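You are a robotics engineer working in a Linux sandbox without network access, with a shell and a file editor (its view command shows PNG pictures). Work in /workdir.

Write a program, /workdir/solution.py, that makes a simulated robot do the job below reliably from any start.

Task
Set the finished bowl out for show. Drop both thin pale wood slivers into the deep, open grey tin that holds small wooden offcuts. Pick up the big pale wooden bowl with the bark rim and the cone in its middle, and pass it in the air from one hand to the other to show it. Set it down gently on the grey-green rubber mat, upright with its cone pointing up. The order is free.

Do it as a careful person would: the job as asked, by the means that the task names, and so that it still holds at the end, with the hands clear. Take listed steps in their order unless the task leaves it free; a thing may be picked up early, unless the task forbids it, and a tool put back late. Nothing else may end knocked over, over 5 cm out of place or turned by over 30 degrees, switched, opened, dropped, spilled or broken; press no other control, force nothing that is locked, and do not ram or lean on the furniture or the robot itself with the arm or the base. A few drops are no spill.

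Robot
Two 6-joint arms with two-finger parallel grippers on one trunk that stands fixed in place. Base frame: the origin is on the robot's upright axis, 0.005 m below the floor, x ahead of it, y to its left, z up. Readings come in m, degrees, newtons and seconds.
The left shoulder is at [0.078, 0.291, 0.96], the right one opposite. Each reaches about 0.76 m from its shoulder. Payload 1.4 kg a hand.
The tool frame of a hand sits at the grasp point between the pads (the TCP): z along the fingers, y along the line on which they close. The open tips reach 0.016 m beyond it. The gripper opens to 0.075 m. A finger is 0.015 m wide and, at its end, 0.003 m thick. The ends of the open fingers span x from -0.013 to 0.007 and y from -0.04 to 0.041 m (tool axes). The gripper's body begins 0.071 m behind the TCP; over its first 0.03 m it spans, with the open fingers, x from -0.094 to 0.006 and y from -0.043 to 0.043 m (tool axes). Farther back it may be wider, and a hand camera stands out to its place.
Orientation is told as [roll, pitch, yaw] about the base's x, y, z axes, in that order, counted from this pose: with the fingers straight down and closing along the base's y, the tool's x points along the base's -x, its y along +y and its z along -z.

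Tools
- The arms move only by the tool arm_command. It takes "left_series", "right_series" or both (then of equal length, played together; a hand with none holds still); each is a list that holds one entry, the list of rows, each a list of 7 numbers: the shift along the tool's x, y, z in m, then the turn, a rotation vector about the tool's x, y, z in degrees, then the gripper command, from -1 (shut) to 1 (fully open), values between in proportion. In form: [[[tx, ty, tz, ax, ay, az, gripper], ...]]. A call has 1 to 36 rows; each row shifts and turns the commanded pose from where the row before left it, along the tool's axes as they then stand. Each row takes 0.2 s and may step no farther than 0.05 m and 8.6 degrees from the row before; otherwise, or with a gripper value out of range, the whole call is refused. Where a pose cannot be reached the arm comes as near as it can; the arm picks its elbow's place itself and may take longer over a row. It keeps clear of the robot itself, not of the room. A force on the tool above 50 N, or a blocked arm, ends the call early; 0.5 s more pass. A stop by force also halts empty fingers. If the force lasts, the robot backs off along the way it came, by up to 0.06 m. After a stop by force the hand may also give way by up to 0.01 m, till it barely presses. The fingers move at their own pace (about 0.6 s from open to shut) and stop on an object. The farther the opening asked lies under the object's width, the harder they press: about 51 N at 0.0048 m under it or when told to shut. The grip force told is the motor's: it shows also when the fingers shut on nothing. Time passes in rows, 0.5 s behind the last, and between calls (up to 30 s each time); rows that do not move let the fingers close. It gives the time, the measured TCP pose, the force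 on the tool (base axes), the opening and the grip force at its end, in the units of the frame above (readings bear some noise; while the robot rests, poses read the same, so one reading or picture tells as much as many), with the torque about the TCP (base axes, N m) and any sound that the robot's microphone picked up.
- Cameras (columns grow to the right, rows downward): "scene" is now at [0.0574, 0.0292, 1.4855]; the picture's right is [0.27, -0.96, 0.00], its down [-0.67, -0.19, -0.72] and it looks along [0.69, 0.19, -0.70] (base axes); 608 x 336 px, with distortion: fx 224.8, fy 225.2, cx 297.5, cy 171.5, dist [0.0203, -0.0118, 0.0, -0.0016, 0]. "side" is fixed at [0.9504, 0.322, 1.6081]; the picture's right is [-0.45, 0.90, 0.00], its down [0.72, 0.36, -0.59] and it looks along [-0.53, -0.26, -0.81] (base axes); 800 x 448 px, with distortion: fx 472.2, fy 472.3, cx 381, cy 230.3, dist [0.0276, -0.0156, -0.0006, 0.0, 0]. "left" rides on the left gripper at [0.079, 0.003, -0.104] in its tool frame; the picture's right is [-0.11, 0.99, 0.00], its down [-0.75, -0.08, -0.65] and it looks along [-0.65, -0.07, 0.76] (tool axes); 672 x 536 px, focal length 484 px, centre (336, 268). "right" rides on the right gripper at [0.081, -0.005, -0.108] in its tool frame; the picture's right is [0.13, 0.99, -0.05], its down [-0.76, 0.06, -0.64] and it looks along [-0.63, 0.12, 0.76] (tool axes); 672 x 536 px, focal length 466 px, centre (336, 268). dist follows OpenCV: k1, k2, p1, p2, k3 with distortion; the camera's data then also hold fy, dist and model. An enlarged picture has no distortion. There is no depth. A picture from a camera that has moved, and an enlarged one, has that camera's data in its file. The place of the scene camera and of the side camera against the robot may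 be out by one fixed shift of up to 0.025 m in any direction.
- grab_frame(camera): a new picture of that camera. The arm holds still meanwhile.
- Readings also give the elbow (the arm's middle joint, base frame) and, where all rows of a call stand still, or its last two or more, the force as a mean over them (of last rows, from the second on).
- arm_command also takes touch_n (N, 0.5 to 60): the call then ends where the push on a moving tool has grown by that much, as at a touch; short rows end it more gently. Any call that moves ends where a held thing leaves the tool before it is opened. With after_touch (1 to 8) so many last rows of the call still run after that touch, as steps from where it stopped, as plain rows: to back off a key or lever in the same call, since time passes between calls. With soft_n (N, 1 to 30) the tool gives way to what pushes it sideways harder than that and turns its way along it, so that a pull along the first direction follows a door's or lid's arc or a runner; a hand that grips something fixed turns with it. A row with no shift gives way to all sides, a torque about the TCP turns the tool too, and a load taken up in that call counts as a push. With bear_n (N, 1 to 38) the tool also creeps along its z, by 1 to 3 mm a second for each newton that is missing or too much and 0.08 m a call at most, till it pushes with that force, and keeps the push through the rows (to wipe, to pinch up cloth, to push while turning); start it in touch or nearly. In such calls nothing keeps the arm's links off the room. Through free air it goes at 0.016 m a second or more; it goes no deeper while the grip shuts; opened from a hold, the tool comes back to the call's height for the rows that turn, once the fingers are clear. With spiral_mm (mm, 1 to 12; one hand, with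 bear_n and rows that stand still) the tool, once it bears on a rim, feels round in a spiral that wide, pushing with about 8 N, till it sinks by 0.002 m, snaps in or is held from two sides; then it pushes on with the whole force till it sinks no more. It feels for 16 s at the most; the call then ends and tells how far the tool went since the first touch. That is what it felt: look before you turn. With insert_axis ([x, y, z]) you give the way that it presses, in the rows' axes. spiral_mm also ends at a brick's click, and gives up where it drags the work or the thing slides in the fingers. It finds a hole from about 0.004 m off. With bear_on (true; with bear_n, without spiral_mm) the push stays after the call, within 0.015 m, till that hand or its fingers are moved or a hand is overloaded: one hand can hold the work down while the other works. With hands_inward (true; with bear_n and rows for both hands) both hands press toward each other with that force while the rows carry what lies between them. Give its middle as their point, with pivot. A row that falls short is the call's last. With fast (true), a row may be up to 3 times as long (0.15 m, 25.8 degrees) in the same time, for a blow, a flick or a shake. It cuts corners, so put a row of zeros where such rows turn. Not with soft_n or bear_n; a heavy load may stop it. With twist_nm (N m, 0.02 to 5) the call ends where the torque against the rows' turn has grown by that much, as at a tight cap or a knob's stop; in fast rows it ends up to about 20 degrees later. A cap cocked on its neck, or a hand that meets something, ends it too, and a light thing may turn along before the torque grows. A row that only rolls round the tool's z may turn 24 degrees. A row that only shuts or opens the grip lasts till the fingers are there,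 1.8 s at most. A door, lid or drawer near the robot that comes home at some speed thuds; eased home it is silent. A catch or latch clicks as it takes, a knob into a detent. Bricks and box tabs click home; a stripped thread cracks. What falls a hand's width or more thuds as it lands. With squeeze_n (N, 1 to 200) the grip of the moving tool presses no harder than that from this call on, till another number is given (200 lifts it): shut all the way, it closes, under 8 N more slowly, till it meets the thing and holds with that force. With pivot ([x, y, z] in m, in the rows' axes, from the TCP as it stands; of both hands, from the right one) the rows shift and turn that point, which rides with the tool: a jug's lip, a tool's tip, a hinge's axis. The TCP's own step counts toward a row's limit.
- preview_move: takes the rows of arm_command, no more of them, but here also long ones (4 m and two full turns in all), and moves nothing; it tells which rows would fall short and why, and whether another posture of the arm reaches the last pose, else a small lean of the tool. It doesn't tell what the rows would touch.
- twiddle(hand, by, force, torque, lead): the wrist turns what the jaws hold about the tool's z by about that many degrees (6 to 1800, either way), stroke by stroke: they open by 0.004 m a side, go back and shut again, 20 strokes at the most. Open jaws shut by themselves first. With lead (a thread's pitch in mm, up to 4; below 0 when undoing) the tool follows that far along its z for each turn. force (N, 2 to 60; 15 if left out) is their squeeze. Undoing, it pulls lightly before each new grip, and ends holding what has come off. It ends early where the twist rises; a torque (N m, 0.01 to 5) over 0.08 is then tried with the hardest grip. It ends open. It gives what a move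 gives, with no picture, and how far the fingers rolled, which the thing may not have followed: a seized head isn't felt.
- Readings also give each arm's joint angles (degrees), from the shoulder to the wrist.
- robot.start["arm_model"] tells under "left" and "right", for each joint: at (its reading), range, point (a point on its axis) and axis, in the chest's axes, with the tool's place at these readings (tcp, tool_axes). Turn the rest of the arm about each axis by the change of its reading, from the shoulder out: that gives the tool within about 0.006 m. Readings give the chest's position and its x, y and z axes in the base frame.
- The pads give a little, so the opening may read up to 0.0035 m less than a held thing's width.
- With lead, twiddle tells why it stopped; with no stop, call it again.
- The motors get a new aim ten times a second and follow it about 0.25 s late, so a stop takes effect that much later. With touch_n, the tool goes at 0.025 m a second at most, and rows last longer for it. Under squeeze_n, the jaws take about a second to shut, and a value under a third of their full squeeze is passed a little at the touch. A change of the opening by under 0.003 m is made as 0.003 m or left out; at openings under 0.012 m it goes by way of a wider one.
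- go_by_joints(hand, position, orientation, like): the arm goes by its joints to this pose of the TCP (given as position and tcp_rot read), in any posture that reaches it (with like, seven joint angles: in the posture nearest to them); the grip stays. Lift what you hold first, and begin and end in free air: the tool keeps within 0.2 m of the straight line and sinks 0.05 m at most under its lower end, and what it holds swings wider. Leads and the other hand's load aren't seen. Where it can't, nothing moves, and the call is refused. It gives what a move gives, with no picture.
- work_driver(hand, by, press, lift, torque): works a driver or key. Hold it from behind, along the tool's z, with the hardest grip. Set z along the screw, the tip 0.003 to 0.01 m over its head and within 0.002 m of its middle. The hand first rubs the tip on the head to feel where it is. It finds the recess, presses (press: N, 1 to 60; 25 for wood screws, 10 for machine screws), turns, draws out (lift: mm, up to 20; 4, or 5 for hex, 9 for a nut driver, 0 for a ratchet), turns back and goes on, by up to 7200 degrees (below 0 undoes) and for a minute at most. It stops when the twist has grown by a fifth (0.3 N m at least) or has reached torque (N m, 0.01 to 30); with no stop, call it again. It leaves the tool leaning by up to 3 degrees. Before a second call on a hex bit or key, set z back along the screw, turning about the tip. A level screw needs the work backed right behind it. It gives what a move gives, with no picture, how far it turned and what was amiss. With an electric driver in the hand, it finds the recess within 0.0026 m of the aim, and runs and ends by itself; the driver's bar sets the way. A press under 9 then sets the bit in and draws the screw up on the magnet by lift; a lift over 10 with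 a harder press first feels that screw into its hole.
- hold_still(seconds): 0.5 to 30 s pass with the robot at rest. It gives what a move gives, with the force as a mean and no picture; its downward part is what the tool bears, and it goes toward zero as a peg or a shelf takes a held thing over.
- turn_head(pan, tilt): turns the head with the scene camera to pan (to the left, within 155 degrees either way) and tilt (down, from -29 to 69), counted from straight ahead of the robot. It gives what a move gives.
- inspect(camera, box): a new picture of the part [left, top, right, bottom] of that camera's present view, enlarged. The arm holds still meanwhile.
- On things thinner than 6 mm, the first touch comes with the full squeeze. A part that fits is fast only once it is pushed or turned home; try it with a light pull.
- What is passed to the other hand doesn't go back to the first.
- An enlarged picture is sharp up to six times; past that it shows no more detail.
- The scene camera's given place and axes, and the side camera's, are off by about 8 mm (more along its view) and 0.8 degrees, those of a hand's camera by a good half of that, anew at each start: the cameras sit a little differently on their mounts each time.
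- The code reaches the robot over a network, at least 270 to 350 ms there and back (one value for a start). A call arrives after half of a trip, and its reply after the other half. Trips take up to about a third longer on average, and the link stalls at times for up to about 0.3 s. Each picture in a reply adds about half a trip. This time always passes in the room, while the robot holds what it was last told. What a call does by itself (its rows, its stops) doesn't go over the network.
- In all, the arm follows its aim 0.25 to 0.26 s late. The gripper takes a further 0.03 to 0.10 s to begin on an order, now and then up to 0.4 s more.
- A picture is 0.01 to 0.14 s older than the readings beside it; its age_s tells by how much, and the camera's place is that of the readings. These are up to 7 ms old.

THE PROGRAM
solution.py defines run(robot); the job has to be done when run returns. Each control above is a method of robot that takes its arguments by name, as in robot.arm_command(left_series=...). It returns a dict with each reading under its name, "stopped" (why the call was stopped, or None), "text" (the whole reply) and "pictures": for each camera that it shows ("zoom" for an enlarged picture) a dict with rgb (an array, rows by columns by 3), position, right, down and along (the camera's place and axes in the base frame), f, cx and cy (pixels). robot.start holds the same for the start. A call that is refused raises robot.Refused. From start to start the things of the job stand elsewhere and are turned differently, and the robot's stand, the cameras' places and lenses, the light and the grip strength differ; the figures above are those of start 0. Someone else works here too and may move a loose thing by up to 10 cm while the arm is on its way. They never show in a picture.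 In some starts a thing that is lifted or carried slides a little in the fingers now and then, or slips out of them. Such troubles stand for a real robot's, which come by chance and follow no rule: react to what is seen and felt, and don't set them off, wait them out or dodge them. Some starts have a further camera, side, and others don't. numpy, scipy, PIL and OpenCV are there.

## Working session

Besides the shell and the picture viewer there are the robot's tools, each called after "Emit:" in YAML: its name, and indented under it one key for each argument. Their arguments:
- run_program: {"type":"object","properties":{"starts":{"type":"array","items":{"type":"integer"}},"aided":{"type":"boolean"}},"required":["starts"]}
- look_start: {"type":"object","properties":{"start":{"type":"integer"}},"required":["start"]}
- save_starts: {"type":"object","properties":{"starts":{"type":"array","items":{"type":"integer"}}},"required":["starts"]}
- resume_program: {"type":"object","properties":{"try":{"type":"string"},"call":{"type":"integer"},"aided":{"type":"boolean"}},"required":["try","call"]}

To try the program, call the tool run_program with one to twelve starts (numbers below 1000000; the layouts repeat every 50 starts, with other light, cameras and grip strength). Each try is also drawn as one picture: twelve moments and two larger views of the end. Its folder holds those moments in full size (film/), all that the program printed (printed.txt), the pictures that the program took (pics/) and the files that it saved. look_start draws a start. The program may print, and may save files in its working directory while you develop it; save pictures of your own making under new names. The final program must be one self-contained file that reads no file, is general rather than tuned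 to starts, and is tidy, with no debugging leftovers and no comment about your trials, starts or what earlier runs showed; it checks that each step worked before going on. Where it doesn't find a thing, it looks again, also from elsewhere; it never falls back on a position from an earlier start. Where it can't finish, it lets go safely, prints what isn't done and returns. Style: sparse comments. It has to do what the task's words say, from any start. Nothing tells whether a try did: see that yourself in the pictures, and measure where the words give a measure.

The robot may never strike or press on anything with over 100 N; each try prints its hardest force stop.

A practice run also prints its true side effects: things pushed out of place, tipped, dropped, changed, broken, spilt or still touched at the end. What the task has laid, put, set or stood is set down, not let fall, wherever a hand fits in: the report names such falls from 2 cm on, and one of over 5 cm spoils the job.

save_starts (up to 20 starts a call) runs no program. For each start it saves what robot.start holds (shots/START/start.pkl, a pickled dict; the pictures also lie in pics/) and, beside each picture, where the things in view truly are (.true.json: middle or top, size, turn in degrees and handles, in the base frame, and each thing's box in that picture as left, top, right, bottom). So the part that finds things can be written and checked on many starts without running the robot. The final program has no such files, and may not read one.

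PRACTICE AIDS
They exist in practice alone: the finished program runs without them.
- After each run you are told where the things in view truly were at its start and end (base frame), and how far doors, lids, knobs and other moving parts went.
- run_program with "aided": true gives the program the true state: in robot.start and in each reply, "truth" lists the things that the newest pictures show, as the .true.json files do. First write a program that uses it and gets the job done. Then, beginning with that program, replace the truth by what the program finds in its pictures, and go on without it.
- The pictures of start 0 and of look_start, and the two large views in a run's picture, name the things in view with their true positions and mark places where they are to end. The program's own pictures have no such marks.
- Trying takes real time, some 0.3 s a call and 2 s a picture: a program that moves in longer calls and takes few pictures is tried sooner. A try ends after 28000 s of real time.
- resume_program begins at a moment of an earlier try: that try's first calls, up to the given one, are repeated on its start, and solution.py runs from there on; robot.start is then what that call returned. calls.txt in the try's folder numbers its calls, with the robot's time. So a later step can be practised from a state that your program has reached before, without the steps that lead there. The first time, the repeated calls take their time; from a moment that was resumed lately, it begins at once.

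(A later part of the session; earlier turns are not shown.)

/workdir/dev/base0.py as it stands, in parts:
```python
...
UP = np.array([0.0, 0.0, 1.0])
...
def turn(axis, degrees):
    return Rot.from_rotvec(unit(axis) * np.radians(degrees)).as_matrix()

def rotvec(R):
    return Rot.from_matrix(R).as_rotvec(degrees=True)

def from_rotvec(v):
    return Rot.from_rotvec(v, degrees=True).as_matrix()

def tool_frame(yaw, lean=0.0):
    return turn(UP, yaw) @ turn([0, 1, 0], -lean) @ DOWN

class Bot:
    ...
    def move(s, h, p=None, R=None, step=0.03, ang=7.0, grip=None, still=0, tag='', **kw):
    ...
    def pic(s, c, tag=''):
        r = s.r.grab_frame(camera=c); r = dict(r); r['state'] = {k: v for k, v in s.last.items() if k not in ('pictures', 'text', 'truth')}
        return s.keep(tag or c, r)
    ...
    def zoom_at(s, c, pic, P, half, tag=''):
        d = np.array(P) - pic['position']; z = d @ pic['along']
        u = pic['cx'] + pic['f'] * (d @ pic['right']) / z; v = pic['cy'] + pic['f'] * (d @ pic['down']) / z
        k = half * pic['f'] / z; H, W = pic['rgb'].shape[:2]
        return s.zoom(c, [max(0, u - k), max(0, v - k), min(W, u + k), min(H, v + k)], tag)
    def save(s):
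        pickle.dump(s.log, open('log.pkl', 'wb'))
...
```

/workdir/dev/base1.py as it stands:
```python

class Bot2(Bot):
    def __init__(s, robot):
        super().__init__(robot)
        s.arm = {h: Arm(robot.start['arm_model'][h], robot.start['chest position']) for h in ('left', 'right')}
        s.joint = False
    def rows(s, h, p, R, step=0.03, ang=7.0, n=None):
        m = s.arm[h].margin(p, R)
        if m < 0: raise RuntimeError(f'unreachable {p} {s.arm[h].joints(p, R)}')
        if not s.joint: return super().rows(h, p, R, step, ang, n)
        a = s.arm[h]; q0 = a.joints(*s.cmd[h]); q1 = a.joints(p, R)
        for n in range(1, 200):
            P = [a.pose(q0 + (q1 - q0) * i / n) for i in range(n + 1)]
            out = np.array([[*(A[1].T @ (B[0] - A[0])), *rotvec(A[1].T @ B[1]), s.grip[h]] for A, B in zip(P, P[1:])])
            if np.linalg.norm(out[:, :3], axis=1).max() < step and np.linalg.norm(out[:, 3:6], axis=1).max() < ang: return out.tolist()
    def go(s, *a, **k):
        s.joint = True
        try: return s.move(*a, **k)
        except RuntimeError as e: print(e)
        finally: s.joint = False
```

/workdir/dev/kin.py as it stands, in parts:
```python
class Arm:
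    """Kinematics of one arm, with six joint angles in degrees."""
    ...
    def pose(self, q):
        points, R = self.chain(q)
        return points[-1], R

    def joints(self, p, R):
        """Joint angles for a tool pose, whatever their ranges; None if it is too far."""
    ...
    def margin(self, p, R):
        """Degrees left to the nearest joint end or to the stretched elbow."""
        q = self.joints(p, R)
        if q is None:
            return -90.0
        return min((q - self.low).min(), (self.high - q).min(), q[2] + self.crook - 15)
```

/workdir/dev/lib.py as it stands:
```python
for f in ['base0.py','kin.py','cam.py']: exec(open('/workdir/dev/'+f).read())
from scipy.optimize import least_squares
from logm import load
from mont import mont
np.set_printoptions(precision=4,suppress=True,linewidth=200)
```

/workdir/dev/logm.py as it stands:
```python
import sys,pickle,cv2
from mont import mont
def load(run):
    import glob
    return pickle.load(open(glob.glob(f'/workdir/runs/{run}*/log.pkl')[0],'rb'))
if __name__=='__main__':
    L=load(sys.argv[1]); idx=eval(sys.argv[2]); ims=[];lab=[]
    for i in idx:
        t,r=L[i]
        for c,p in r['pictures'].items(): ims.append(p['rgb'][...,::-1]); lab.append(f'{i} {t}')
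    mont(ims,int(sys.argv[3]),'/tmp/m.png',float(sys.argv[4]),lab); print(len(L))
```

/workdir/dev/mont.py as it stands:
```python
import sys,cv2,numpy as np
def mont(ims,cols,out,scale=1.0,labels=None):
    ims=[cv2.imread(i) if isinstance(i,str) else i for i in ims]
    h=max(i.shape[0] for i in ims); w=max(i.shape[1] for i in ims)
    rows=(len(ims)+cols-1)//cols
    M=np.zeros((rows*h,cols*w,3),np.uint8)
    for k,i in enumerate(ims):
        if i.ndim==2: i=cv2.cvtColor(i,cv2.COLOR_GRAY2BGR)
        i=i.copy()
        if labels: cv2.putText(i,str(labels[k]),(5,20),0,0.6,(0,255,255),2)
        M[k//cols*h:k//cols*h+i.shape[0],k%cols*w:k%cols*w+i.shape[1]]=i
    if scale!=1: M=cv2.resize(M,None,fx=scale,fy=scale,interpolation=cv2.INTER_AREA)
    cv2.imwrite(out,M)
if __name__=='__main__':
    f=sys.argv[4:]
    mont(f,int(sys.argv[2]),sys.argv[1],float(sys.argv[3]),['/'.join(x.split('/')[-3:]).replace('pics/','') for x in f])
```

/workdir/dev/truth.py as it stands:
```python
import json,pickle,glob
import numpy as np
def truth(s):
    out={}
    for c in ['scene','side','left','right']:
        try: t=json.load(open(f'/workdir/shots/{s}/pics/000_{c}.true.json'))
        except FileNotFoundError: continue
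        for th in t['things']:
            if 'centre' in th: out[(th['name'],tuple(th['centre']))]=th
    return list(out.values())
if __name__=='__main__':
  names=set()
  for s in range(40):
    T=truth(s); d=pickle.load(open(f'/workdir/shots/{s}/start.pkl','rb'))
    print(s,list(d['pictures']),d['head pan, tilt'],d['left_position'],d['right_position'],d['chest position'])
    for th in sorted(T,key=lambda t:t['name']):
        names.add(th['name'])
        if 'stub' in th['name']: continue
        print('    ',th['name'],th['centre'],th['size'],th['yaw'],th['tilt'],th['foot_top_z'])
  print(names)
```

View /tmp/m.png

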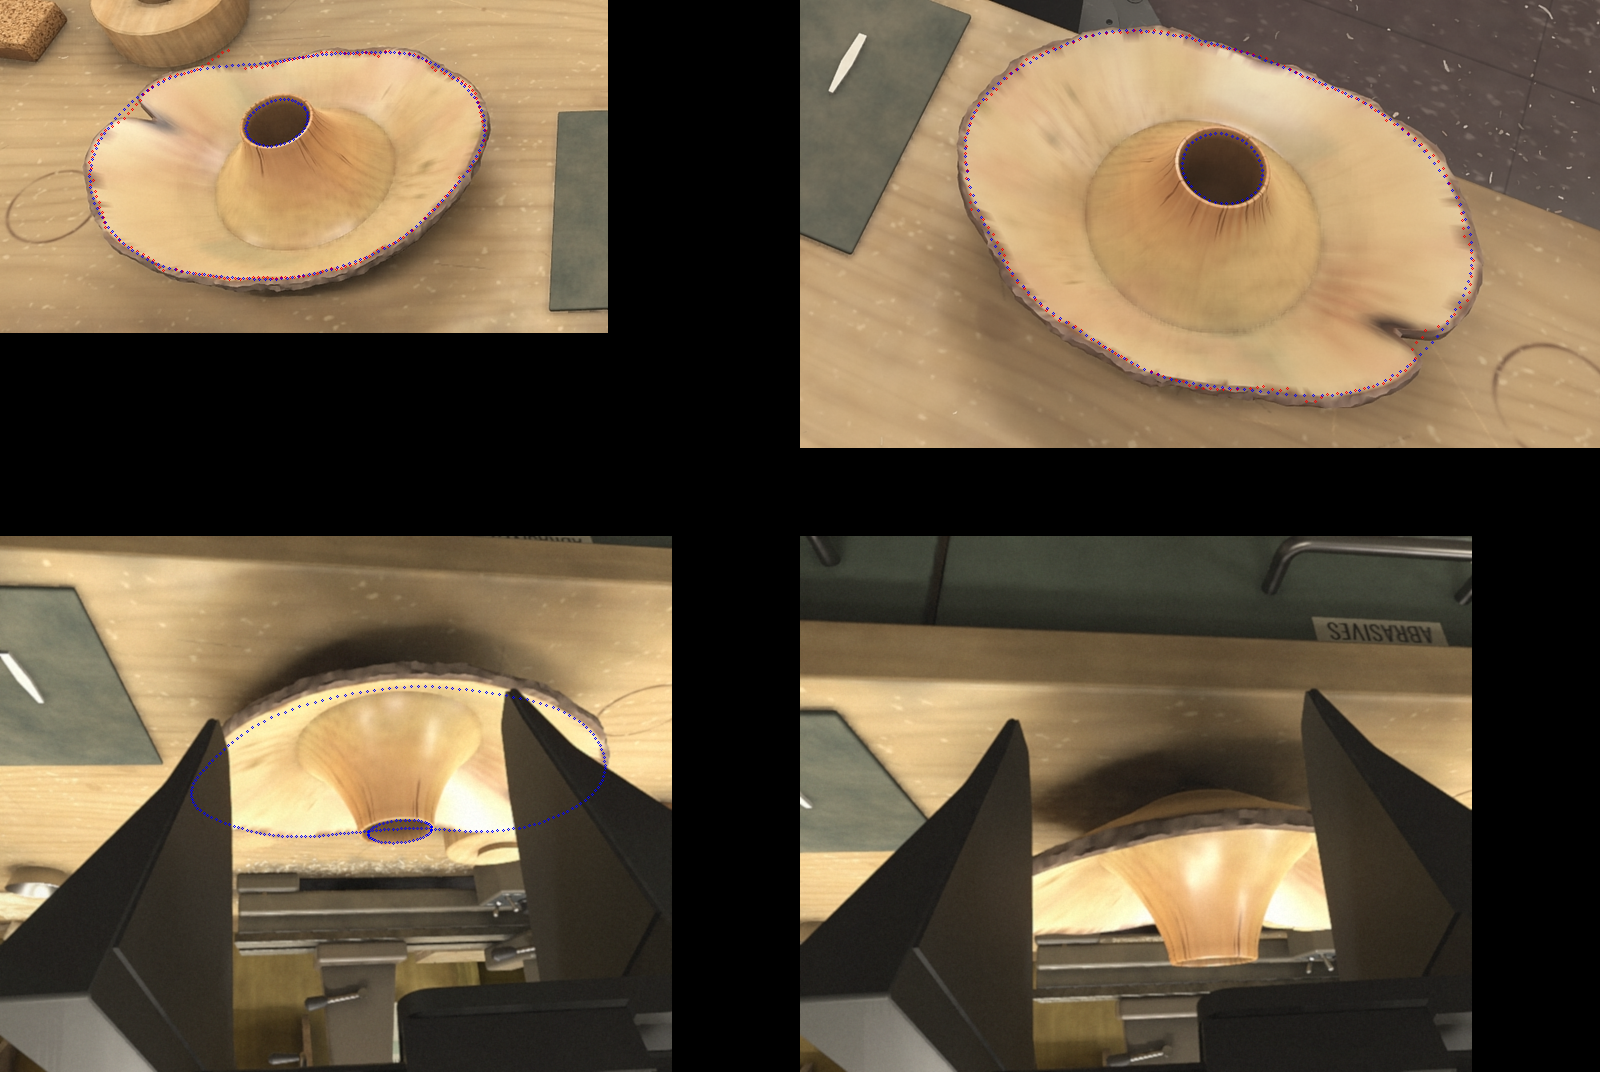

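```bash
cd /workdir/dev; cat > a3.py <<'E'
from lib import *
from truth import truth
d=pickle.load(open('../shots/0/start.pkl','rb'))
A={h:Arm(d['arm_model'][h],d['chest position']) for h in('left','right')}
def rimframe(az,flip,skew=0,slope=30):
    d=turn(UP,az)[:,0]; s=np.radians(slope); z=-d*np.cos(s)-UP*np.sin(s); y=flip*(-d*np.sin(s)+UP*np.cos(s))
    return turn(y*flip,skew)@np.c_[np.cross(y,z),y,z]
azs=range(90,281,10)
print(' '*24,' '.join(f'{a:3d}' for a in azs))
for s in [0,1,2,9,13,19,21,22,28,29,33,36]:
    b=[t for t in truth(s) if t['name']=='volcano bowl'][0]; k=b['size'][0]/.319; c=np.array([*b['centre'][:2],b['foot_top_z'][0]])
    for flip in (1,-1):
        o=[]
        for az in azs:
            r=.135*k-.025; p=c+turn(UP,az)[:,0]*r+UP*(.061*k+(r-.116*k)*.52)
            m=A['left'].margin(p,rimframe(az,flip)); o.append(f'{m:3.0f}' if m>0 else '  .')
        print(f'{s:2d} {c[0]:.2f} {c[1]:.2f} {c[2]:.2f} {flip:6d}',' '.join(o))
E
python3 a3.py
```

```text
                          90 100 110 120 130 140 150 160 170 180 190 200 210 220 230 240 250 260 270 280
 0 0.52 0.32 0.76      1   .   .   .   .   .   .   .   8   8   9  15  23  35  33  29  28  15   .   .   .
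 0 0.52 0.32 0.76     -1   .   .   3  28  28  31  37  27  18  11   8  10   .   .   .   .   .   .   .   .
 1 0.45 0.33 0.74      1   .   .   .   .   .   .   .   .   .   .   .   9  21  30  28  28  28   7   .   .
 1 0.45 0.33 0.74     -1   .   .  12  30  28  28  31  18   7   .   .   .   .   .   .   .   .   .   .   .
 2 0.52 0.12 0.87      1   .   .   .   .   .  13  19  21  28  38  37  31  28   5   .   .   .   .   .   .
 2 0.52 0.12 0.87     -1   .  18  29  33  40  34  25  20  19   7   .   .   .   .   .   .   .   .   .   .
 9 0.50 0.08 0.78      1   .   .   .   .   7  15  16  20  28  39  35  30  28  13   .   .   .   .   .   .
 9 0.50 0.08 0.78     -1  23  28  31  37  36  25  18  15  16   3   .   .   .   .   .   .   .   .   .   .
13 0.43 0.34 0.76      1   .   .   .   .   .   .   .   .   .   .   .   3  15  30  28  28  30  11   .   .
13 0.43 0.34 0.76     -1   .   .   6  25  29  28  30  19   6   .   .   .   .   .   .   .   .   .   .   .
19 0.50 0.43 0.87      1   .   .   .   .   .   .   .   .   .  13  13  16  23  34  34  30  28   6   .   .
19 0.50 0.43 0.87     -1   .   .   .   .   .  23  29  32  39  27  18  14  13   4   .   .   .   .   .   .
21 0.50 0.12 0.85      1   .   .   .   .   .  13  12  15  22  33  36  30  28  12   .   .   .   .   .   .
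21 0.50 0.12 0.85     -1   .  25  29  32  39  28  19  13  13   6   .   .   .   .   .   .   .   .   .   .
22 0.63 0.27 0.77      1   .   .   .   .   .   .   5  16  26  35  42  50  40  34  29   .   .   .   .   .
22 0.63 0.27 0.77     -1   .   .   .  22  32  38  46  46  38  29  20   9   .   .   .   .   .   .   .   .
28 0.42 0.51 0.85      1   .   .   .   .   .   .   .   .   .   .   6   3   5  11  21  34  29  28  20   .
28 0.42 0.51 0.85     -1   .   .   .   .   .   .  18  28  29  34  22  12   5   3   7   .   .   .   .   .
29 0.66 0.19 0.78      1   .   .   .   .   .   3  14  23  32  41  50  44  36  26   .   .   .   .   .   .
29 0.66 0.19 0.78     -1   .   .   .  30  37  45  49  40  31  22  13   2   .   .   .   .   .   .   .   .
33 0.43 0.24 0.78      1   .   .   .   .   .   .   .   .   .   .  11  25  29  28  30  14   .   .   .   .
33 0.43 0.24 0.78     -1   .  13  30  28  29  25  11   .   .   .   .   .   .   .   .   .   .   .   .   .
36 0.54 0.55 0.85      1   .   .   .   .   .   .   .   .   .   2  15  25  28  35  46  38  32  29   .   .
36 0.54 0.55 0.85     -1   .   .   .   .   .   .  22  30  35  43  39  31  26  19   8   .   .   .   .   .
```

```bash
cd /workdir; cat > dev/e2.py <<'E'
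def rimframe(az,flip,skew=0,slope=30):
    d=turn(UP,az)[:,0]; s=np.radians(slope); z=-d*np.cos(s)-UP*np.sin(s); y=flip*(-d*np.sin(s)+UP*np.cos(s))
    return turn(y*flip,skew)@np.c_[np.cross(y,z),y,z]
def run(robot):
    b = Bot2(robot)
    sd = robot.start['pictures']['side']
    def bowl(at):
        r = b.zoom_at('side', sd, at, 0.17)
        t = [t for t in r['truth'] if t['name']=='volcano bowl'][0]; print('   ', t); return t
    try:
        b.go('right', [0.25, -0.45, 1.0], tool_frame(-30, 20))
        robot.turn_head(pan=10, tilt=55)
        c=np.array([.521,.315,.763]); az=140; r=.126-.022
        R=rimframe(az,-1,0,28); p=c+turn(UP,az)[:,0]*r+UP*(.061+(r-.116)*.52)+[-.004,.006,0]
        b.go('left', p-0.07*R[:,2]+UP*.1, R, grip=0.2); b.pic('left')
        b.move('left', p-0.07*R[:,2], R); b.pic('left')
        b.move('left', p, R, step=.008); b.pic('left'); bowl(c+UP*.07)
        b.move('left', grip=-1, still=3); bowl(c+UP*.07)
        for i in range(4):
            b.move('left', b.cmd['left'][0]+UP*.02, step=.005, still=2); t=bowl(c+UP*.1)
        b.pic('left'); b.pic('scene')
        b.move('left', b.cmd['left'][0]+[-.03,-.22,0], step=.015, still=2); t=bowl(c+[-.03,-.22,.1])
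        robot.hold_still(seconds=10); t=bowl(c+[-.03,-.22,.1])
        top=np.array([*t['centre'][:2],t['centre'][2]+.056])
        b.go('right', top+[-.02,-.02,.06], tool_frame(40,18), grip=0); b.pic('right'); b.pic('left'); b.pic('scene'); bowl(top)
    finally:
        b.save()
E
cat dev/base0.py dev/kin.py dev/base1.py dev/e2.py > solution.py
```

```text
(no output)
```

Emit:
run_program:
  starts: [0]
  aided: true

```text
start 0: the program ran to its end; ended at 48 s after 29 calls; force stops 0; side effects: volcano bowl is still touched; picture: runs/005_start0/film.png
truly, at the start (base frame, m): wood sliver middle [0.492, 0.045, 0.769], turned 2.0 degrees; scrap tin middle [0.556, -0.194, 0.789], turned -117.0 degrees; wood sliver middle [0.492, -0.04, 0.769], turned 2.0 degrees; volcano bowl middle [0.521, 0.315, 0.82], turned -83.0 degrees; rubber mat top [0.52, 0.007, 0.767], turned 0.0 degrees; rubber mat middle [0.52, 0.007, 0.765], turned 2.0 degrees; parted off stub middle [0.545, -0.178, 0.78], turned -117.0 degrees; parted off stub middle [0.547, -0.211, 0.777], turned -117.0 degrees; parted off stub middle [0.575, -0.193, 0.777], turned -117.0 degrees
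truly, at the end (base frame, m): wood sliver middle [0.492, 0.045, 0.769], turned 2.0 degrees; scrap tin middle [0.556, -0.194, 0.789], turned -117.0 degrees; wood sliver middle [0.492, -0.04, 0.769], turned 2.0 degrees; volcano bowl middle [0.465, 0.107, 0.829], turned -82.0 degrees; rubber mat top [0.52, 0.007, 0.767], turned 0.0 degrees; rubber mat middle [0.52, 0.007, 0.765], turned 2.0 degrees; top drawer middle [0.597, 0.415, 0.64], slid to 0.0 (shut 0.0, open 0.341); parted off stub middle [0.545, -0.178, 0.78], turned -117.0 degrees; parted off stub middle [0.575, -0.193, 0.777], turned -117.0 degrees; parted off stub middle [0.547, -0.211, 0.777], turned -117.0 degrees
truly, parts that move: top drawer slides from 0 (shut) to 341 (open) mm: 0 at the start, 0 to 0 on the way, 0 at the end; second drawer slides from 0 (shut) to 341 (open) mm: 0 at the start, 0 to 0 on the way, 0 at the end
-0.7, 30.2, 26.8] None []
    {'name': 'volcano bowl', 'centre': [0.521, 0.315, 0.82], 'size': [0.319, 0.241, 0.115], 'yaw': -83.0, 'tilt': 0, 'foot_top_z': [0.763, 0.878]}
 left t 16.9 p [0.4388 0.3905 0.8167] err [ 1.5  2.7 -1.1] [1.  0.1 0.2] F [-1.8, -0.9, 0.3] T [0.11, 0.09, -0.03] w 0.0103 50.6 q [-36.4, 38.5, 0.0, 118.5, -1.1, 31.7, 27.0] None []
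    {'name': 'volcano bowl', 'centre': [0.519, 0.315, 0.821], 'size': [0.319, 0.241, 0.115], 'yaw': -83.0, 'tilt': 3, 'foot_top_z': [0.756, 0.887]}
 left t 19.6 p [0.4355 0.3913 0.8204] err [ -1.8   3.5 -17.4] [1.5 2.1 0.8] F [2.4, 1.1, -5.5] T [0.22, 0.1, 0.01] w 0.0103 51.2 q [-36.5, 37.0, 0.0, 118.4, 2.1, 33.4, 26.6] None []
    {'name': 'volcano bowl', 'centre': [0.517, 0.316, 0.82], 'size': [0.319, 0.241, 0.115], 'yaw': -83.0, 'tilt': 0, 'foot_top_z': [0.761, 0.879]}
 left t 22.4 p [0.4296 0.3916 0.828 ] err [ -7.7   3.8 -29.8] [2.6 5.1 1.4] F [1.9, 1.1, -7.3] T [0.25, 0.27, 0.01] w 0.0103 51.4 q [-36.4, 34.2, 0.0, 118.4, 7.1, 36.1, 26.1] None []
    {'name': 'volcano bowl', 'centre': [0.511, 0.317, 0.821], 'size': [0.319, 0.241, 0.115], 'yaw': -82.0, 'tilt': 3, 'foot_top_z': [0.755, 0.888]}
 left t 25.1 p [0.4234 0.3919 0.8359] err [-13.9   4.1 -41.9] [3.7 7.8 1.8] F [0.3, 1.7, -10.0] T [0.37, 0.41, -0.08] w 0.0103 50.7 q [-36.4, 31.6, 0.0, 118.3, 11.8, 38.7, 25.6] None []
    {'name': 'volcano bowl', 'centre': [0.505, 0.319, 0.823], 'size': [0.319, 0.241, 0.115], 'yaw': -82.0, 'tilt': 6, 'foot_top_z': [0.748, 0.899]}
 left t 27.9 p [0.4231 0.3923 0.8537] err [-14.2   4.5 -44.1] [4.  8.2 2. ] F [-0.4, 0.3, -10.6] T [0.46, 0.5, -0.06] w 0.0103 51.2 q [-36.4, 28.7, 0.0, 117.2, 16.0, 39.2, 25.6] None []
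    {'name': 'volcano bowl', 'centre': [0.505, 0.32, 0.84], 'size': [0.319, 0.241, 0.115], 'yaw': -82.0, 'tilt': 6, 'foot_top_z': [0.762, 0.917]}
 left t 33.7 p [0.3838 0.1803 0.852 ] err [-23.5  12.5 -45.8] [ 4.2 10.6  2.6] F [3.1, 1.9, -7.4] T [0.43, 0.51, -0.07] w 0.0103 50.8 q [0.4, 9.7, 0.0, 151.8, -25.3, 60.4, 67.1] None []
    {'name': 'volcano bowl', 'centre': [0.465, 0.107, 0.829], 'size': [0.319, 0.241, 0.115], 'yaw': -82.0, 'tilt': 10, 'foot_top_z': [0.742, 0.915]}
    {'name': 'volcano bowl', 'centre': [0.465, 0.107, 0.829], 'size': [0.319, 0.241, 0.115], 'yaw': -82.0, 'tilt': 10, 'foot_top_z': [0.742, 0.915]}
unreachable [0.445 0.087 0.945] None
    {'name': 'volcano bowl', 'centre': [0.465, 0.107, 0.829], 'size': [0.319, 0.241, 0.115], 'yaw': -82.0, 'tilt': 10, 'foot_top_z': [0.742, 0.915]}
```

```bash
cd /workdir; R=$(ls -d runs/* | tail -1); echo $R; cat $R/printed.txt | sed "s/'name': 'volcano bowl', //; s/'size': [^]]*], //; s/ q \[[^]]*\]//"; cd dev; python3 logm.py $(basename $R) "[1,2,3,4,5,9,10,11,14,15,16,17]" 3 0.75
```

```text
runs/005_start0
 right t 3.7 p [ 0.2514 -0.4477  0.9997] err [ 1.4  2.3 -0.3] [0.1 0.5 0.1] F [3.3, -0.4, 2.1] T [0.02, 0.02, -0.04] w 0.075 0.0 None []
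 left t 8.8 p [0.3904 0.4281 0.9533] err [0.4 0.5 2.7] [ 0.7  0.1 -0.1] F [-0.9, -3.2, 1.5] T [0.03, 0.15, 0.05] w 0.045 0.0 None []
 left t 10.8 p [0.3901 0.4305 0.8496] err [ 0.1  2.9 -1. ] [ 1.1 -0.3 -0.3] F [-0.5, 0.4, 2.2] T [0.08, 0.08, -0.04] w 0.045 0.2 None []
 left t 14.0 p [0.4399 0.3901 0.8222] err [2.6 2.3 4.4] [ 0.2 -1.1 -0.4] F [-0.4, 1.3, 2.6] T [-0.06, -0.03, -0.07] w 0.045 0.1 None []
    {'centre': [0.521, 0.315, 0.82], 'yaw': -83.0, 'tilt': 0, 'foot_top_z': [0.763, 0.878]}
 left t 16.9 p [0.4388 0.3905 0.8167] err [ 1.5  2.7 -1.1] [1.  0.1 0.2] F [-1.8, -0.9, 0.3] T [0.11, 0.09, -0.03] w 0.0103 50.6 None []
    {'centre': [0.519, 0.315, 0.821], 'yaw': -83.0, 'tilt': 3, 'foot_top_z': [0.756, 0.887]}
 left t 19.6 p [0.4355 0.3913 0.8204] err [ -1.8   3.5 -17.4] [1.5 2.1 0.8] F [2.4, 1.1, -5.5] T [0.22, 0.1, 0.01] w 0.0103 51.2 None []
    {'centre': [0.517, 0.316, 0.82], 'yaw': -83.0, 'tilt': 0, 'foot_top_z': [0.761, 0.879]}
 left t 22.4 p [0.4296 0.3916 0.828 ] err [ -7.7   3.8 -29.8] [2.6 5.1 1.4] F [1.9, 1.1, -7.3] T [0.25, 0.27, 0.01] w 0.0103 51.4 None []
    {'centre': [0.511, 0.317, 0.821], 'yaw': -82.0, 'tilt': 3, 'foot_top_z': [0.755, 0.888]}
 left t 25.1 p [0.4234 0.3919 0.8359] err [-13.9   4.1 -41.9] [3.7 7.8 1.8] F [0.3, 1.7, -10.0] T [0.37, 0.41, -0.08] w 0.0103 50.7 None []
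    {'centre': [0.505, 0.319, 0.823], 'yaw': -82.0, 'tilt': 6, 'foot_top_z': [0.748, 0.899]}
 left t 27.9 p [0.4231 0.3923 0.8537] err [-14.2   4.5 -44.1] [4.  8.2 2. ] F [-0.4, 0.3, -10.6] T [0.46, 0.5, -0.06] w 0.0103 51.2 None []
    {'centre': [0.505, 0.32, 0.84], 'yaw': -82.0, 'tilt': 6, 'foot_top_z': [0.762, 0.917]}
 left t 33.7 p [0.3838 0.1803 0.852 ] err [-23.5  12.5 -45.8] [ 4.2 10.6  2.6] F [3.1, 1.9, -7.4] T [0.43, 0.51, -0.07] w 0.0103 50.8 None []
    {'centre': [0.465, 0.107, 0.829], 'yaw': -82.0, 'tilt': 10, 'foot_top_z': [0.742, 0.915]}
    {'centre': [0.465, 0.107, 0.829], 'yaw': -82.0, 'tilt': 10, 'foot_top_z': [0.742, 0.915]}
unreachable [0.445 0.087 0.945] None
    {'centre': [0.465, 0.107, 0.829], 'yaw': -82.0, 'tilt': 10, 'foot_top_z': [0.742, 0.915]}
18
```

View /tmp/m.png

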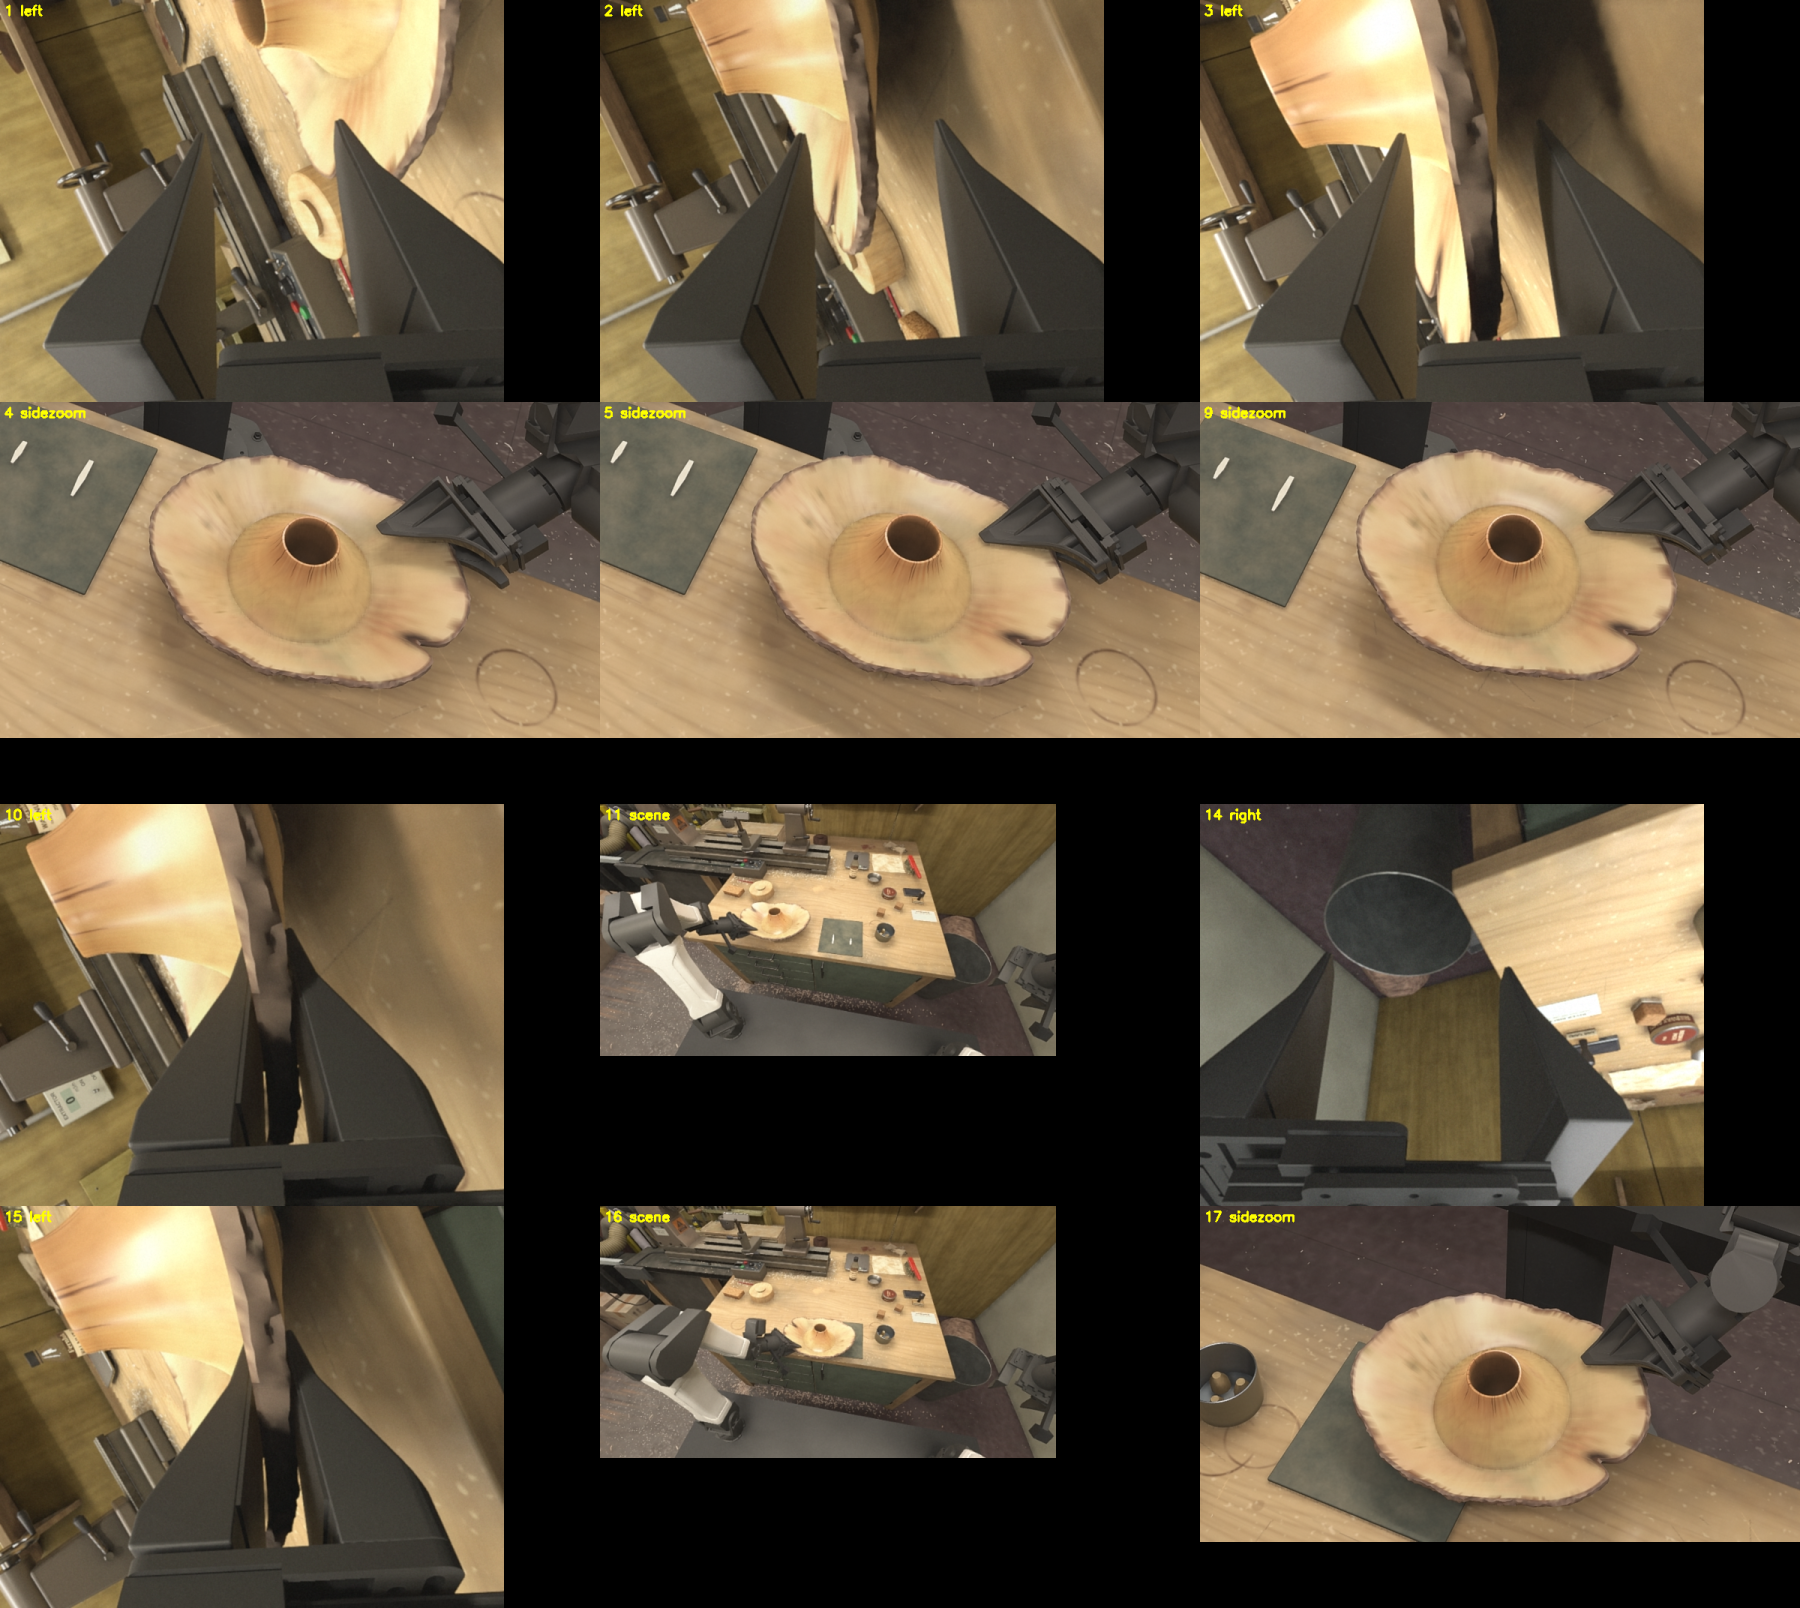

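```bash
cd /workdir; cat > dev/base2.py <<'E'

STIFF = np.array([80, 80, 80, 10, 10, 10.0])
def torques(arm, q, com):
    def height(q):
        p, R = arm.pose(q); return (p + R @ com)[2]
    return np.array([(height(q + d) - height(q - d)) / np.radians(1.0) for d in np.eye(6) * 0.5])

class Bot3(Bot2):
    def __init__(s, robot):
        super().__init__(robot)
        s.aim = dict(s.cmd); s.w = {h: 0.0 for h in s.cmd}; s.com = {h: np.zeros(3) for h in s.cmd}
    def q(s, h): return np.array(s.last[h + '_joint angles'])[[0, 1, 3, 4, 5, 6]]
    def do(s, goals, n, still=1, joint=False, tag=''):
        ser = {}
        for h, g in goals.items():
            a = s.arm[h]; p0, R0 = s.aim[h]; p = np.array(g.get('p', p0), float); R = g.get('R', R0); w0 = s.w[h]; w = g.get('w', w0)
            g0 = s.grip[h]; g1 = g.get('grip', g0)
            v = rotvec(R0.T @ R); rows = []
            for i in range(1, n + 1):
                t = (1 - np.cos(np.pi * i / n)) / 2
                q = a.joints(p0, R0) * (1 - t) + t * a.joints(p, R) if joint else a.joints(p0 + (p - p0) * t, R0 @ from_rotvec(v * t))
                q = q + np.degrees(torques(a, q, s.com[h]) * (w0 + (w - w0) * t) / STIFF)
                A = s.cmd[h]; B = a.pose(q); s.cmd[h] = B
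                rows.append([*(A[1].T @ (B[0] - A[0])), *rotvec(A[1].T @ B[1]), g1])
            s.aim[h] = (p, R); s.w[h] = w; s.grip[h] = g1
            ser[h + '_series'] = [np.array(rows + [[0] * 6 + [g1]] * still).tolist()]
        r = s.last = s.r.arm_command(**ser)
        for h in goals:
            pm, Rm = s.pose(h); p, R = s.aim[h]; a = s.arm[h]
            dev = np.radians(a.joints(*s.cmd[h]) - s.q(h)) * STIFF
            print(tag, h[0], 'err', np.round((pm - p) * 1000, 1), np.round(rotvec(Rm @ R.T), 1), 'F', r[h + '_ft_force'], 'w', r[h + '_grip_width'], r[h + '_finger_force'], 'tq', np.round(dev, 2), 'unit', np.round(torques(a, s.q(h), s.com[h]), 3)[1:], r['stopped'] or '', [(k, r[k]) for k in r if 'reach' in k or 'sound' in k] or '')
np.set_printoptions(suppress=True, linewidth=200)
def rimframe(az,flip,skew=0,slope=30):
    d=turn(UP,az)[:,0]; s=np.radians(slope); z=-d*np.cos(s)-UP*np.sin(s); y=flip*(-d*np.sin(s)+UP*np.cos(s))
    return turn(y*flip,skew)@np.c_[np.cross(y,z),y,z]
E
cat > dev/e3.py <<'E'
def run(robot):
    b = Bot3(robot)
    sd = robot.start['pictures']['side']
    def bowl(at):
        r = b.zoom_at('side', sd, at, 0.17)
        t = [t for t in r['truth'] if t['name']=='volcano bowl'][0]; print('   ', t['centre'], t['yaw'], t['tilt']); return t
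    try:
        b.do({h: dict(p=b.aim[h][0]+[-.03,0,.12]) for h in ('left','right')}, 8)
        robot.turn_head(pan=0, tilt=55)
        k=363/319
        c=np.array([.518,.115,.872]); az=120; r=.122*k-.022
        R=rimframe(az,-1,0,30); p=c+turn(UP,az)[:,0]*r+UP*(.059*k+(r-.116*k)*.52)
        b.do({'left': dict(p=p-0.07*R[:,2]+UP*.1, R=R, grip=.3)}, 30, joint=True)
        b.do({'left': dict(p=p-0.07*R[:,2])}, 8); b.pic('left')
        b.do({'left': dict(p=p)}, 8); b.pic('left')
        b.do({'left': dict(grip=-1)}, 4); bowl(c+UP*.07)
        b.com['left']=R.T@(c+UP*.05-p)
        b.do({'left': dict(p=p+UP*.04, w=7)}, 14); bowl(c+UP*.1)
        b.do({'left': dict(w=9)}, 8); bowl(c+UP*.1)
        b.do({'left': dict(p=p+[-.03,-.15,.04])}, 16); t=bowl(c+[-.03,-.15,.1])
        top=np.array([*t['centre'][:2],t['centre'][2]+.065])
        R=tool_frame(32,32); g=top-R[:,1]*.027-UP*.01
        b.do({'right': dict(p=g+UP*.06-R[:,2]*.02, R=R, grip=0)}, 24, joint=True); b.pic('right'); b.pic('left'); b.pic('scene'); bowl(top)
        b.do({'right': dict(p=g+UP*.035)}, 5); b.pic('right'); b.pic('left')
        b.do({'right': dict(p=g)}, 8); b.pic('right'); b.pic('left'); bowl(top)
        b.do({'right': dict(grip=-1), 'left': {}}, 4); b.pic('right'); b.pic('left'); bowl(top)
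        b.com['right']=R.T@(top-UP*.08-g)
        b.do({'right': dict(w=9), 'left': dict(w=0)}, 10); bowl(top)
        b.do({'right': {}, 'left': dict(grip=.2)}, 4); b.pic('right'); bowl(top)
        b.do({'right': {}, 'left': dict(p=b.aim['left'][0]-.08*b.aim['left'][1][:,2])}, 8); bowl(top)
        b.do({'right': dict(p=g+[0,-.1,0])}, 12); b.pic('right'); b.pic('scene'); bowl(top)
    finally:
        b.save()
E
cat dev/base0.py dev/kin.py dev/base1.py dev/base2.py dev/e3.py > solution.py
```

```text
(no output)
```

Emit:
run_program:
  starts: [2]
  aided: true

```text
start 2: the program crashed; ended at 33 s after 15 calls; force stops 0; side effects: volcano bowl is still touched; picture: runs/006_start2/film.png
truly, at the start (base frame, m): wood sliver middle [0.477, -0.159, 0.879], turned -10.0 degrees; scrap tin middle [0.47, -0.48, 0.904], turned 36.0 degrees; wood sliver middle [0.457, -0.254, 0.879], turned -10.0 degrees; volcano bowl middle [0.518, 0.115, 0.937], turned 177.0 degrees; rubber mat top [0.5, -0.208, 0.877], turned -12.0 degrees; rubber mat middle [0.5, -0.208, 0.874], turned -10.0 degrees; parted off stub middle [0.448, -0.47, 0.89], turned 36.0 degrees; parted off stub middle [0.489, -0.466, 0.888], turned 36.0 degrees; parted off stub middle [0.473, -0.503, 0.892], turned 36.0 degrees; oil applicator middle [0.65, -0.359, 0.893], turned -17.0 degrees; top drawer middle [0.645, 0.398, 0.732], slid to 0.0 (shut 0.0, open 0.389); bench cupboard door middle [0.389, -0.202, 0.484], turned to 0.0 degrees (shut 0.0, open 100.0)
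truly, at the end (base frame, m): wood sliver middle [0.477, -0.159, 0.879], turned -10.0 degrees; scrap tin middle [0.47, -0.48, 0.904], turned 36.0 degrees; wood sliver middle [0.457, -0.254, 0.879], turned -10.0 degrees; volcano bowl middle [0.486, -0.049, 1.034], turned 174.0 degrees; rubber mat top [0.5, -0.208, 0.877], turned -12.0 degrees; parted off stub middle [0.448, -0.47, 0.89], turned 36.0 degrees; rubber mat middle [0.5, -0.208, 0.874], turned -10.0 degrees; parted off stub middle [0.489, -0.466, 0.888], turned 36.0 degrees; parted off stub middle [0.473, -0.503, 0.892], turned 36.0 degrees; oil applicator middle [0.65, -0.359, 0.893], turned -17.0 degrees
truly, parts that move: top drawer slides from 0 (shut) to 389 (open) mm: 0 at the start, 0 to 0 on the way, 0 at the end; bench cupboard door turns from 0 (shut) to 100 (open) degrees: 0 at the start, 0 to 0 on the way, 0 at the end; second drawer slides from 0 (shut) to 389 (open) mm: 0 at the start, 0 to 0 on the way, 0 at the end
 l err [-1.6 -0.1 -4.1] [-0.   0.7 -0. ] F [-0.1, 0.2, -2.0] w 0.075 0.2 tq [-0.05 -0.37 -1.14  0.07  0.   -0.01] unit [-0.193 -0.204  0.048 -0.001  0.   ]  
 r err [-1.5  0.5 -4.1] [-0.   0.6  0. ] F [-1.8, 0.6, -2.6] w 0.075 0.0 tq [-0.2  -0.13 -1.4   0.09 -0.   -0.02] unit [-0.194 -0.206  0.046 -0.001  0.   ]  
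 l err [-2.9 -0.6 -0.9] [ 0.6 -0.   0. ] F [-3.4, -2.4, -1.1] w 0.049 0.1 tq [-0.12  0.91 -1.02 -0.01 -0.09  0.05] unit [-0.316 -0.26  -0.008 -0.142  0.038]  
 l err [0.  1.8 2.7] [ 0.8 -0.6  0.1] F [-0.1, 0.5, 1.5] w 0.049 0.1 tq [ 0.16  0.89  0.32 -0.07 -0.09  0.08] unit [-0.319 -0.245 -0.009 -0.141  0.038]  
 l err [ 0.8 -0.2  5. ] [-0.2 -0.9 -0.1] F [-0.7, 1.3, 1.0] w 0.049 0.1 tq [0.06 0.8  0.17 0.03 0.06 0.  ] unit [-0.36  -0.267 -0.048 -0.128  0.038]  
 l err [1.1 0.1 2.7] [-0.1 -0.8 -0.1] F [-3.8, -0.9, 0.4] w 0.011 52.8 tq [0.06 0.24 0.17 0.05 0.06 0.02] unit [-0.36  -0.265 -0.048 -0.129  0.038]  
    [0.52, 0.115, 0.938] 177.0 1
 l err [ 0.6 -3.9 11.3] [-2.7 -2.2 -1.6] F [-0.1, -0.2, -5.7] w 0.011 52.7 tq [ 0.06 -2.51 -2.05 -0.33 -0.96  0.22] unit [-0.397 -0.319 -0.084 -0.223  0.04 ]  
    [0.516, 0.11, 0.99] 176.0 3
 l err [ 0.4 -6.7 24.7] [-4.6 -3.9 -2.7] F [0.6, 0.0, -4.8] w 0.011 52.8 tq [ 0.06 -2.19 -2.13 -0.36 -0.99  0.17] unit [-0.394 -0.319 -0.083 -0.221  0.041]  
    [0.514, 0.106, 1.008] 175.0 5
 l err [ 5.5 -9.8 40.4] [-5.4 -7.  -3.8] F [4.0, 0.8, -2.8] w 0.0112 53.0 tq [ 0.2  -2.57 -1.37 -0.92 -0.32  0.22] unit [-0.48  -0.439 -0.21  -0.119  0.044]  
    [0.486, -0.049, 1.034] 174.0 8
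Traceback (most recent call last):
  File "solution.py", line 207, in run
    b.do({'right': dict(p=g+UP*.06-R[:,2]*.02, R=R, grip=0)}, 24, joint=True); b.pic('right'); b.pic('left'); b.pic('scene'); bowl(top)
    ~~~~^^^^^^^^^^^^^^^^^^^^^^^^^^^^^^^^^^^^^^^^^^^^^^^^^^^^^^^^^^^^^^^^^^^^^
  File "solution.py", line 170, in do
    q = a.joints(p0, R0) * (1 - t) + t * a.joints(p, R) if joint else a.joints(p0 + (p - p0) * t, R0 @ from_rotvec(v * t))
                                     ~~^~~~~~~~~~~~~~~~
TypeError: unsupported operand type(s) for *: 'float' and 'NoneType'
```

```bash
cd /workdir; R=$(ls -d runs/* | tail -1); echo $R; cat $R/printed.txt | tr -s ' '; cd dev; python3 logm.py $(basename $R) "[2,7,9,11,13,15,16,17,18,20,23,25]" 4 0.62
```

```text
runs/006_start2
 l err [-1.6 -0.1 -4.1] [-0. 0.7 -0. ] F [-0.1, 0.2, -2.0] w 0.075 0.2 tq [-0.05 -0.37 -1.14 0.07 0. -0.01] unit [-0.193 -0.204 0.048 -0.001 0. ] 
 r err [-1.5 0.5 -4.1] [-0. 0.6 0. ] F [-1.8, 0.6, -2.6] w 0.075 0.0 tq [-0.2 -0.13 -1.4 0.09 -0. -0.02] unit [-0.194 -0.206 0.046 -0.001 0. ] 
 l err [-2.9 -0.6 -0.9] [ 0.6 -0. 0. ] F [-3.4, -2.4, -1.1] w 0.049 0.1 tq [-0.12 0.91 -1.02 -0.01 -0.09 0.05] unit [-0.316 -0.26 -0.008 -0.142 0.038] 
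 l err [0. 1.8 2.7] [ 0.8 -0.6 0.1] F [-0.1, 0.5, 1.5] w 0.049 0.1 tq [ 0.16 0.89 0.32 -0.07 -0.09 0.08] unit [-0.319 -0.245 -0.009 -0.141 0.038] 
 l err [ 0.8 -0.2 5. ] [-0.2 -0.9 -0.1] F [-0.7, 1.3, 1.0] w 0.049 0.1 tq [0.06 0.8 0.17 0.03 0.06 0. ] unit [-0.36 -0.267 -0.048 -0.128 0.038] 
 l err [1.1 0.1 2.7] [-0.1 -0.8 -0.1] F [-3.8, -0.9, 0.4] w 0.011 52.8 tq [0.06 0.24 0.17 0.05 0.06 0.02] unit [-0.36 -0.265 -0.048 -0.129 0.038] 
 [0.52, 0.115, 0.938] 177.0 1
 l err [ 0.6 -3.9 11.3] [-2.7 -2.2 -1.6] F [-0.1, -0.2, -5.7] w 0.011 52.7 tq [ 0.06 -2.51 -2.05 -0.33 -0.96 0.22] unit [-0.397 -0.319 -0.084 -0.223 0.04 ] 
 [0.516, 0.11, 0.99] 176.0 3
 l err [ 0.4 -6.7 24.7] [-4.6 -3.9 -2.7] F [0.6, 0.0, -4.8] w 0.011 52.8 tq [ 0.06 -2.19 -2.13 -0.36 -0.99 0.17] unit [-0.394 -0.319 -0.083 -0.221 0.041] 
 [0.514, 0.106, 1.008] 175.0 5
 l err [ 5.5 -9.8 40.4] [-5.4 -7. -3.8] F [4.0, 0.8, -2.8] w 0.0112 53.0 tq [ 0.2 -2.57 -1.37 -0.92 -0.32 0.22] unit [-0.48 -0.439 -0.21 -0.119 0.044] 
 [0.486, -0.049, 1.034] 174.0 8
Traceback (most recent call last):
 File "solution.py", line 207, in run
 b.do({'right': dict(p=g+UP*.06-R[:,2]*.02, R=R, grip=0)}, 24, joint=True); b.pic('right'); b.pic('left'); b.pic('scene'); bowl(top)
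 ~~~~^^^^^^^^^^^^^^^^^^^^^^^^^^^^^^^^^^^^^^^^^^^^^^^^^^^^^^^^^^^^^^^^^^^^^
 File "solution.py", line 170, in do
 q = a.joints(p0, R0) * (1 - t) + t * a.joints(p, R) if joint else a.joints(p0 + (p - p0) * t, R0 @ from_rotvec(v * t))
 ~~^~~~~~~~~~~~~~~~
TypeError: unsupported operand type(s) for *: 'float' and 'NoneType'Traceback (most recent call last):
  File "/workdir/dev/logm.py", line 9, in <module>
    t,r=L[i]
        ~^^^
IndexError: list index out of range
```

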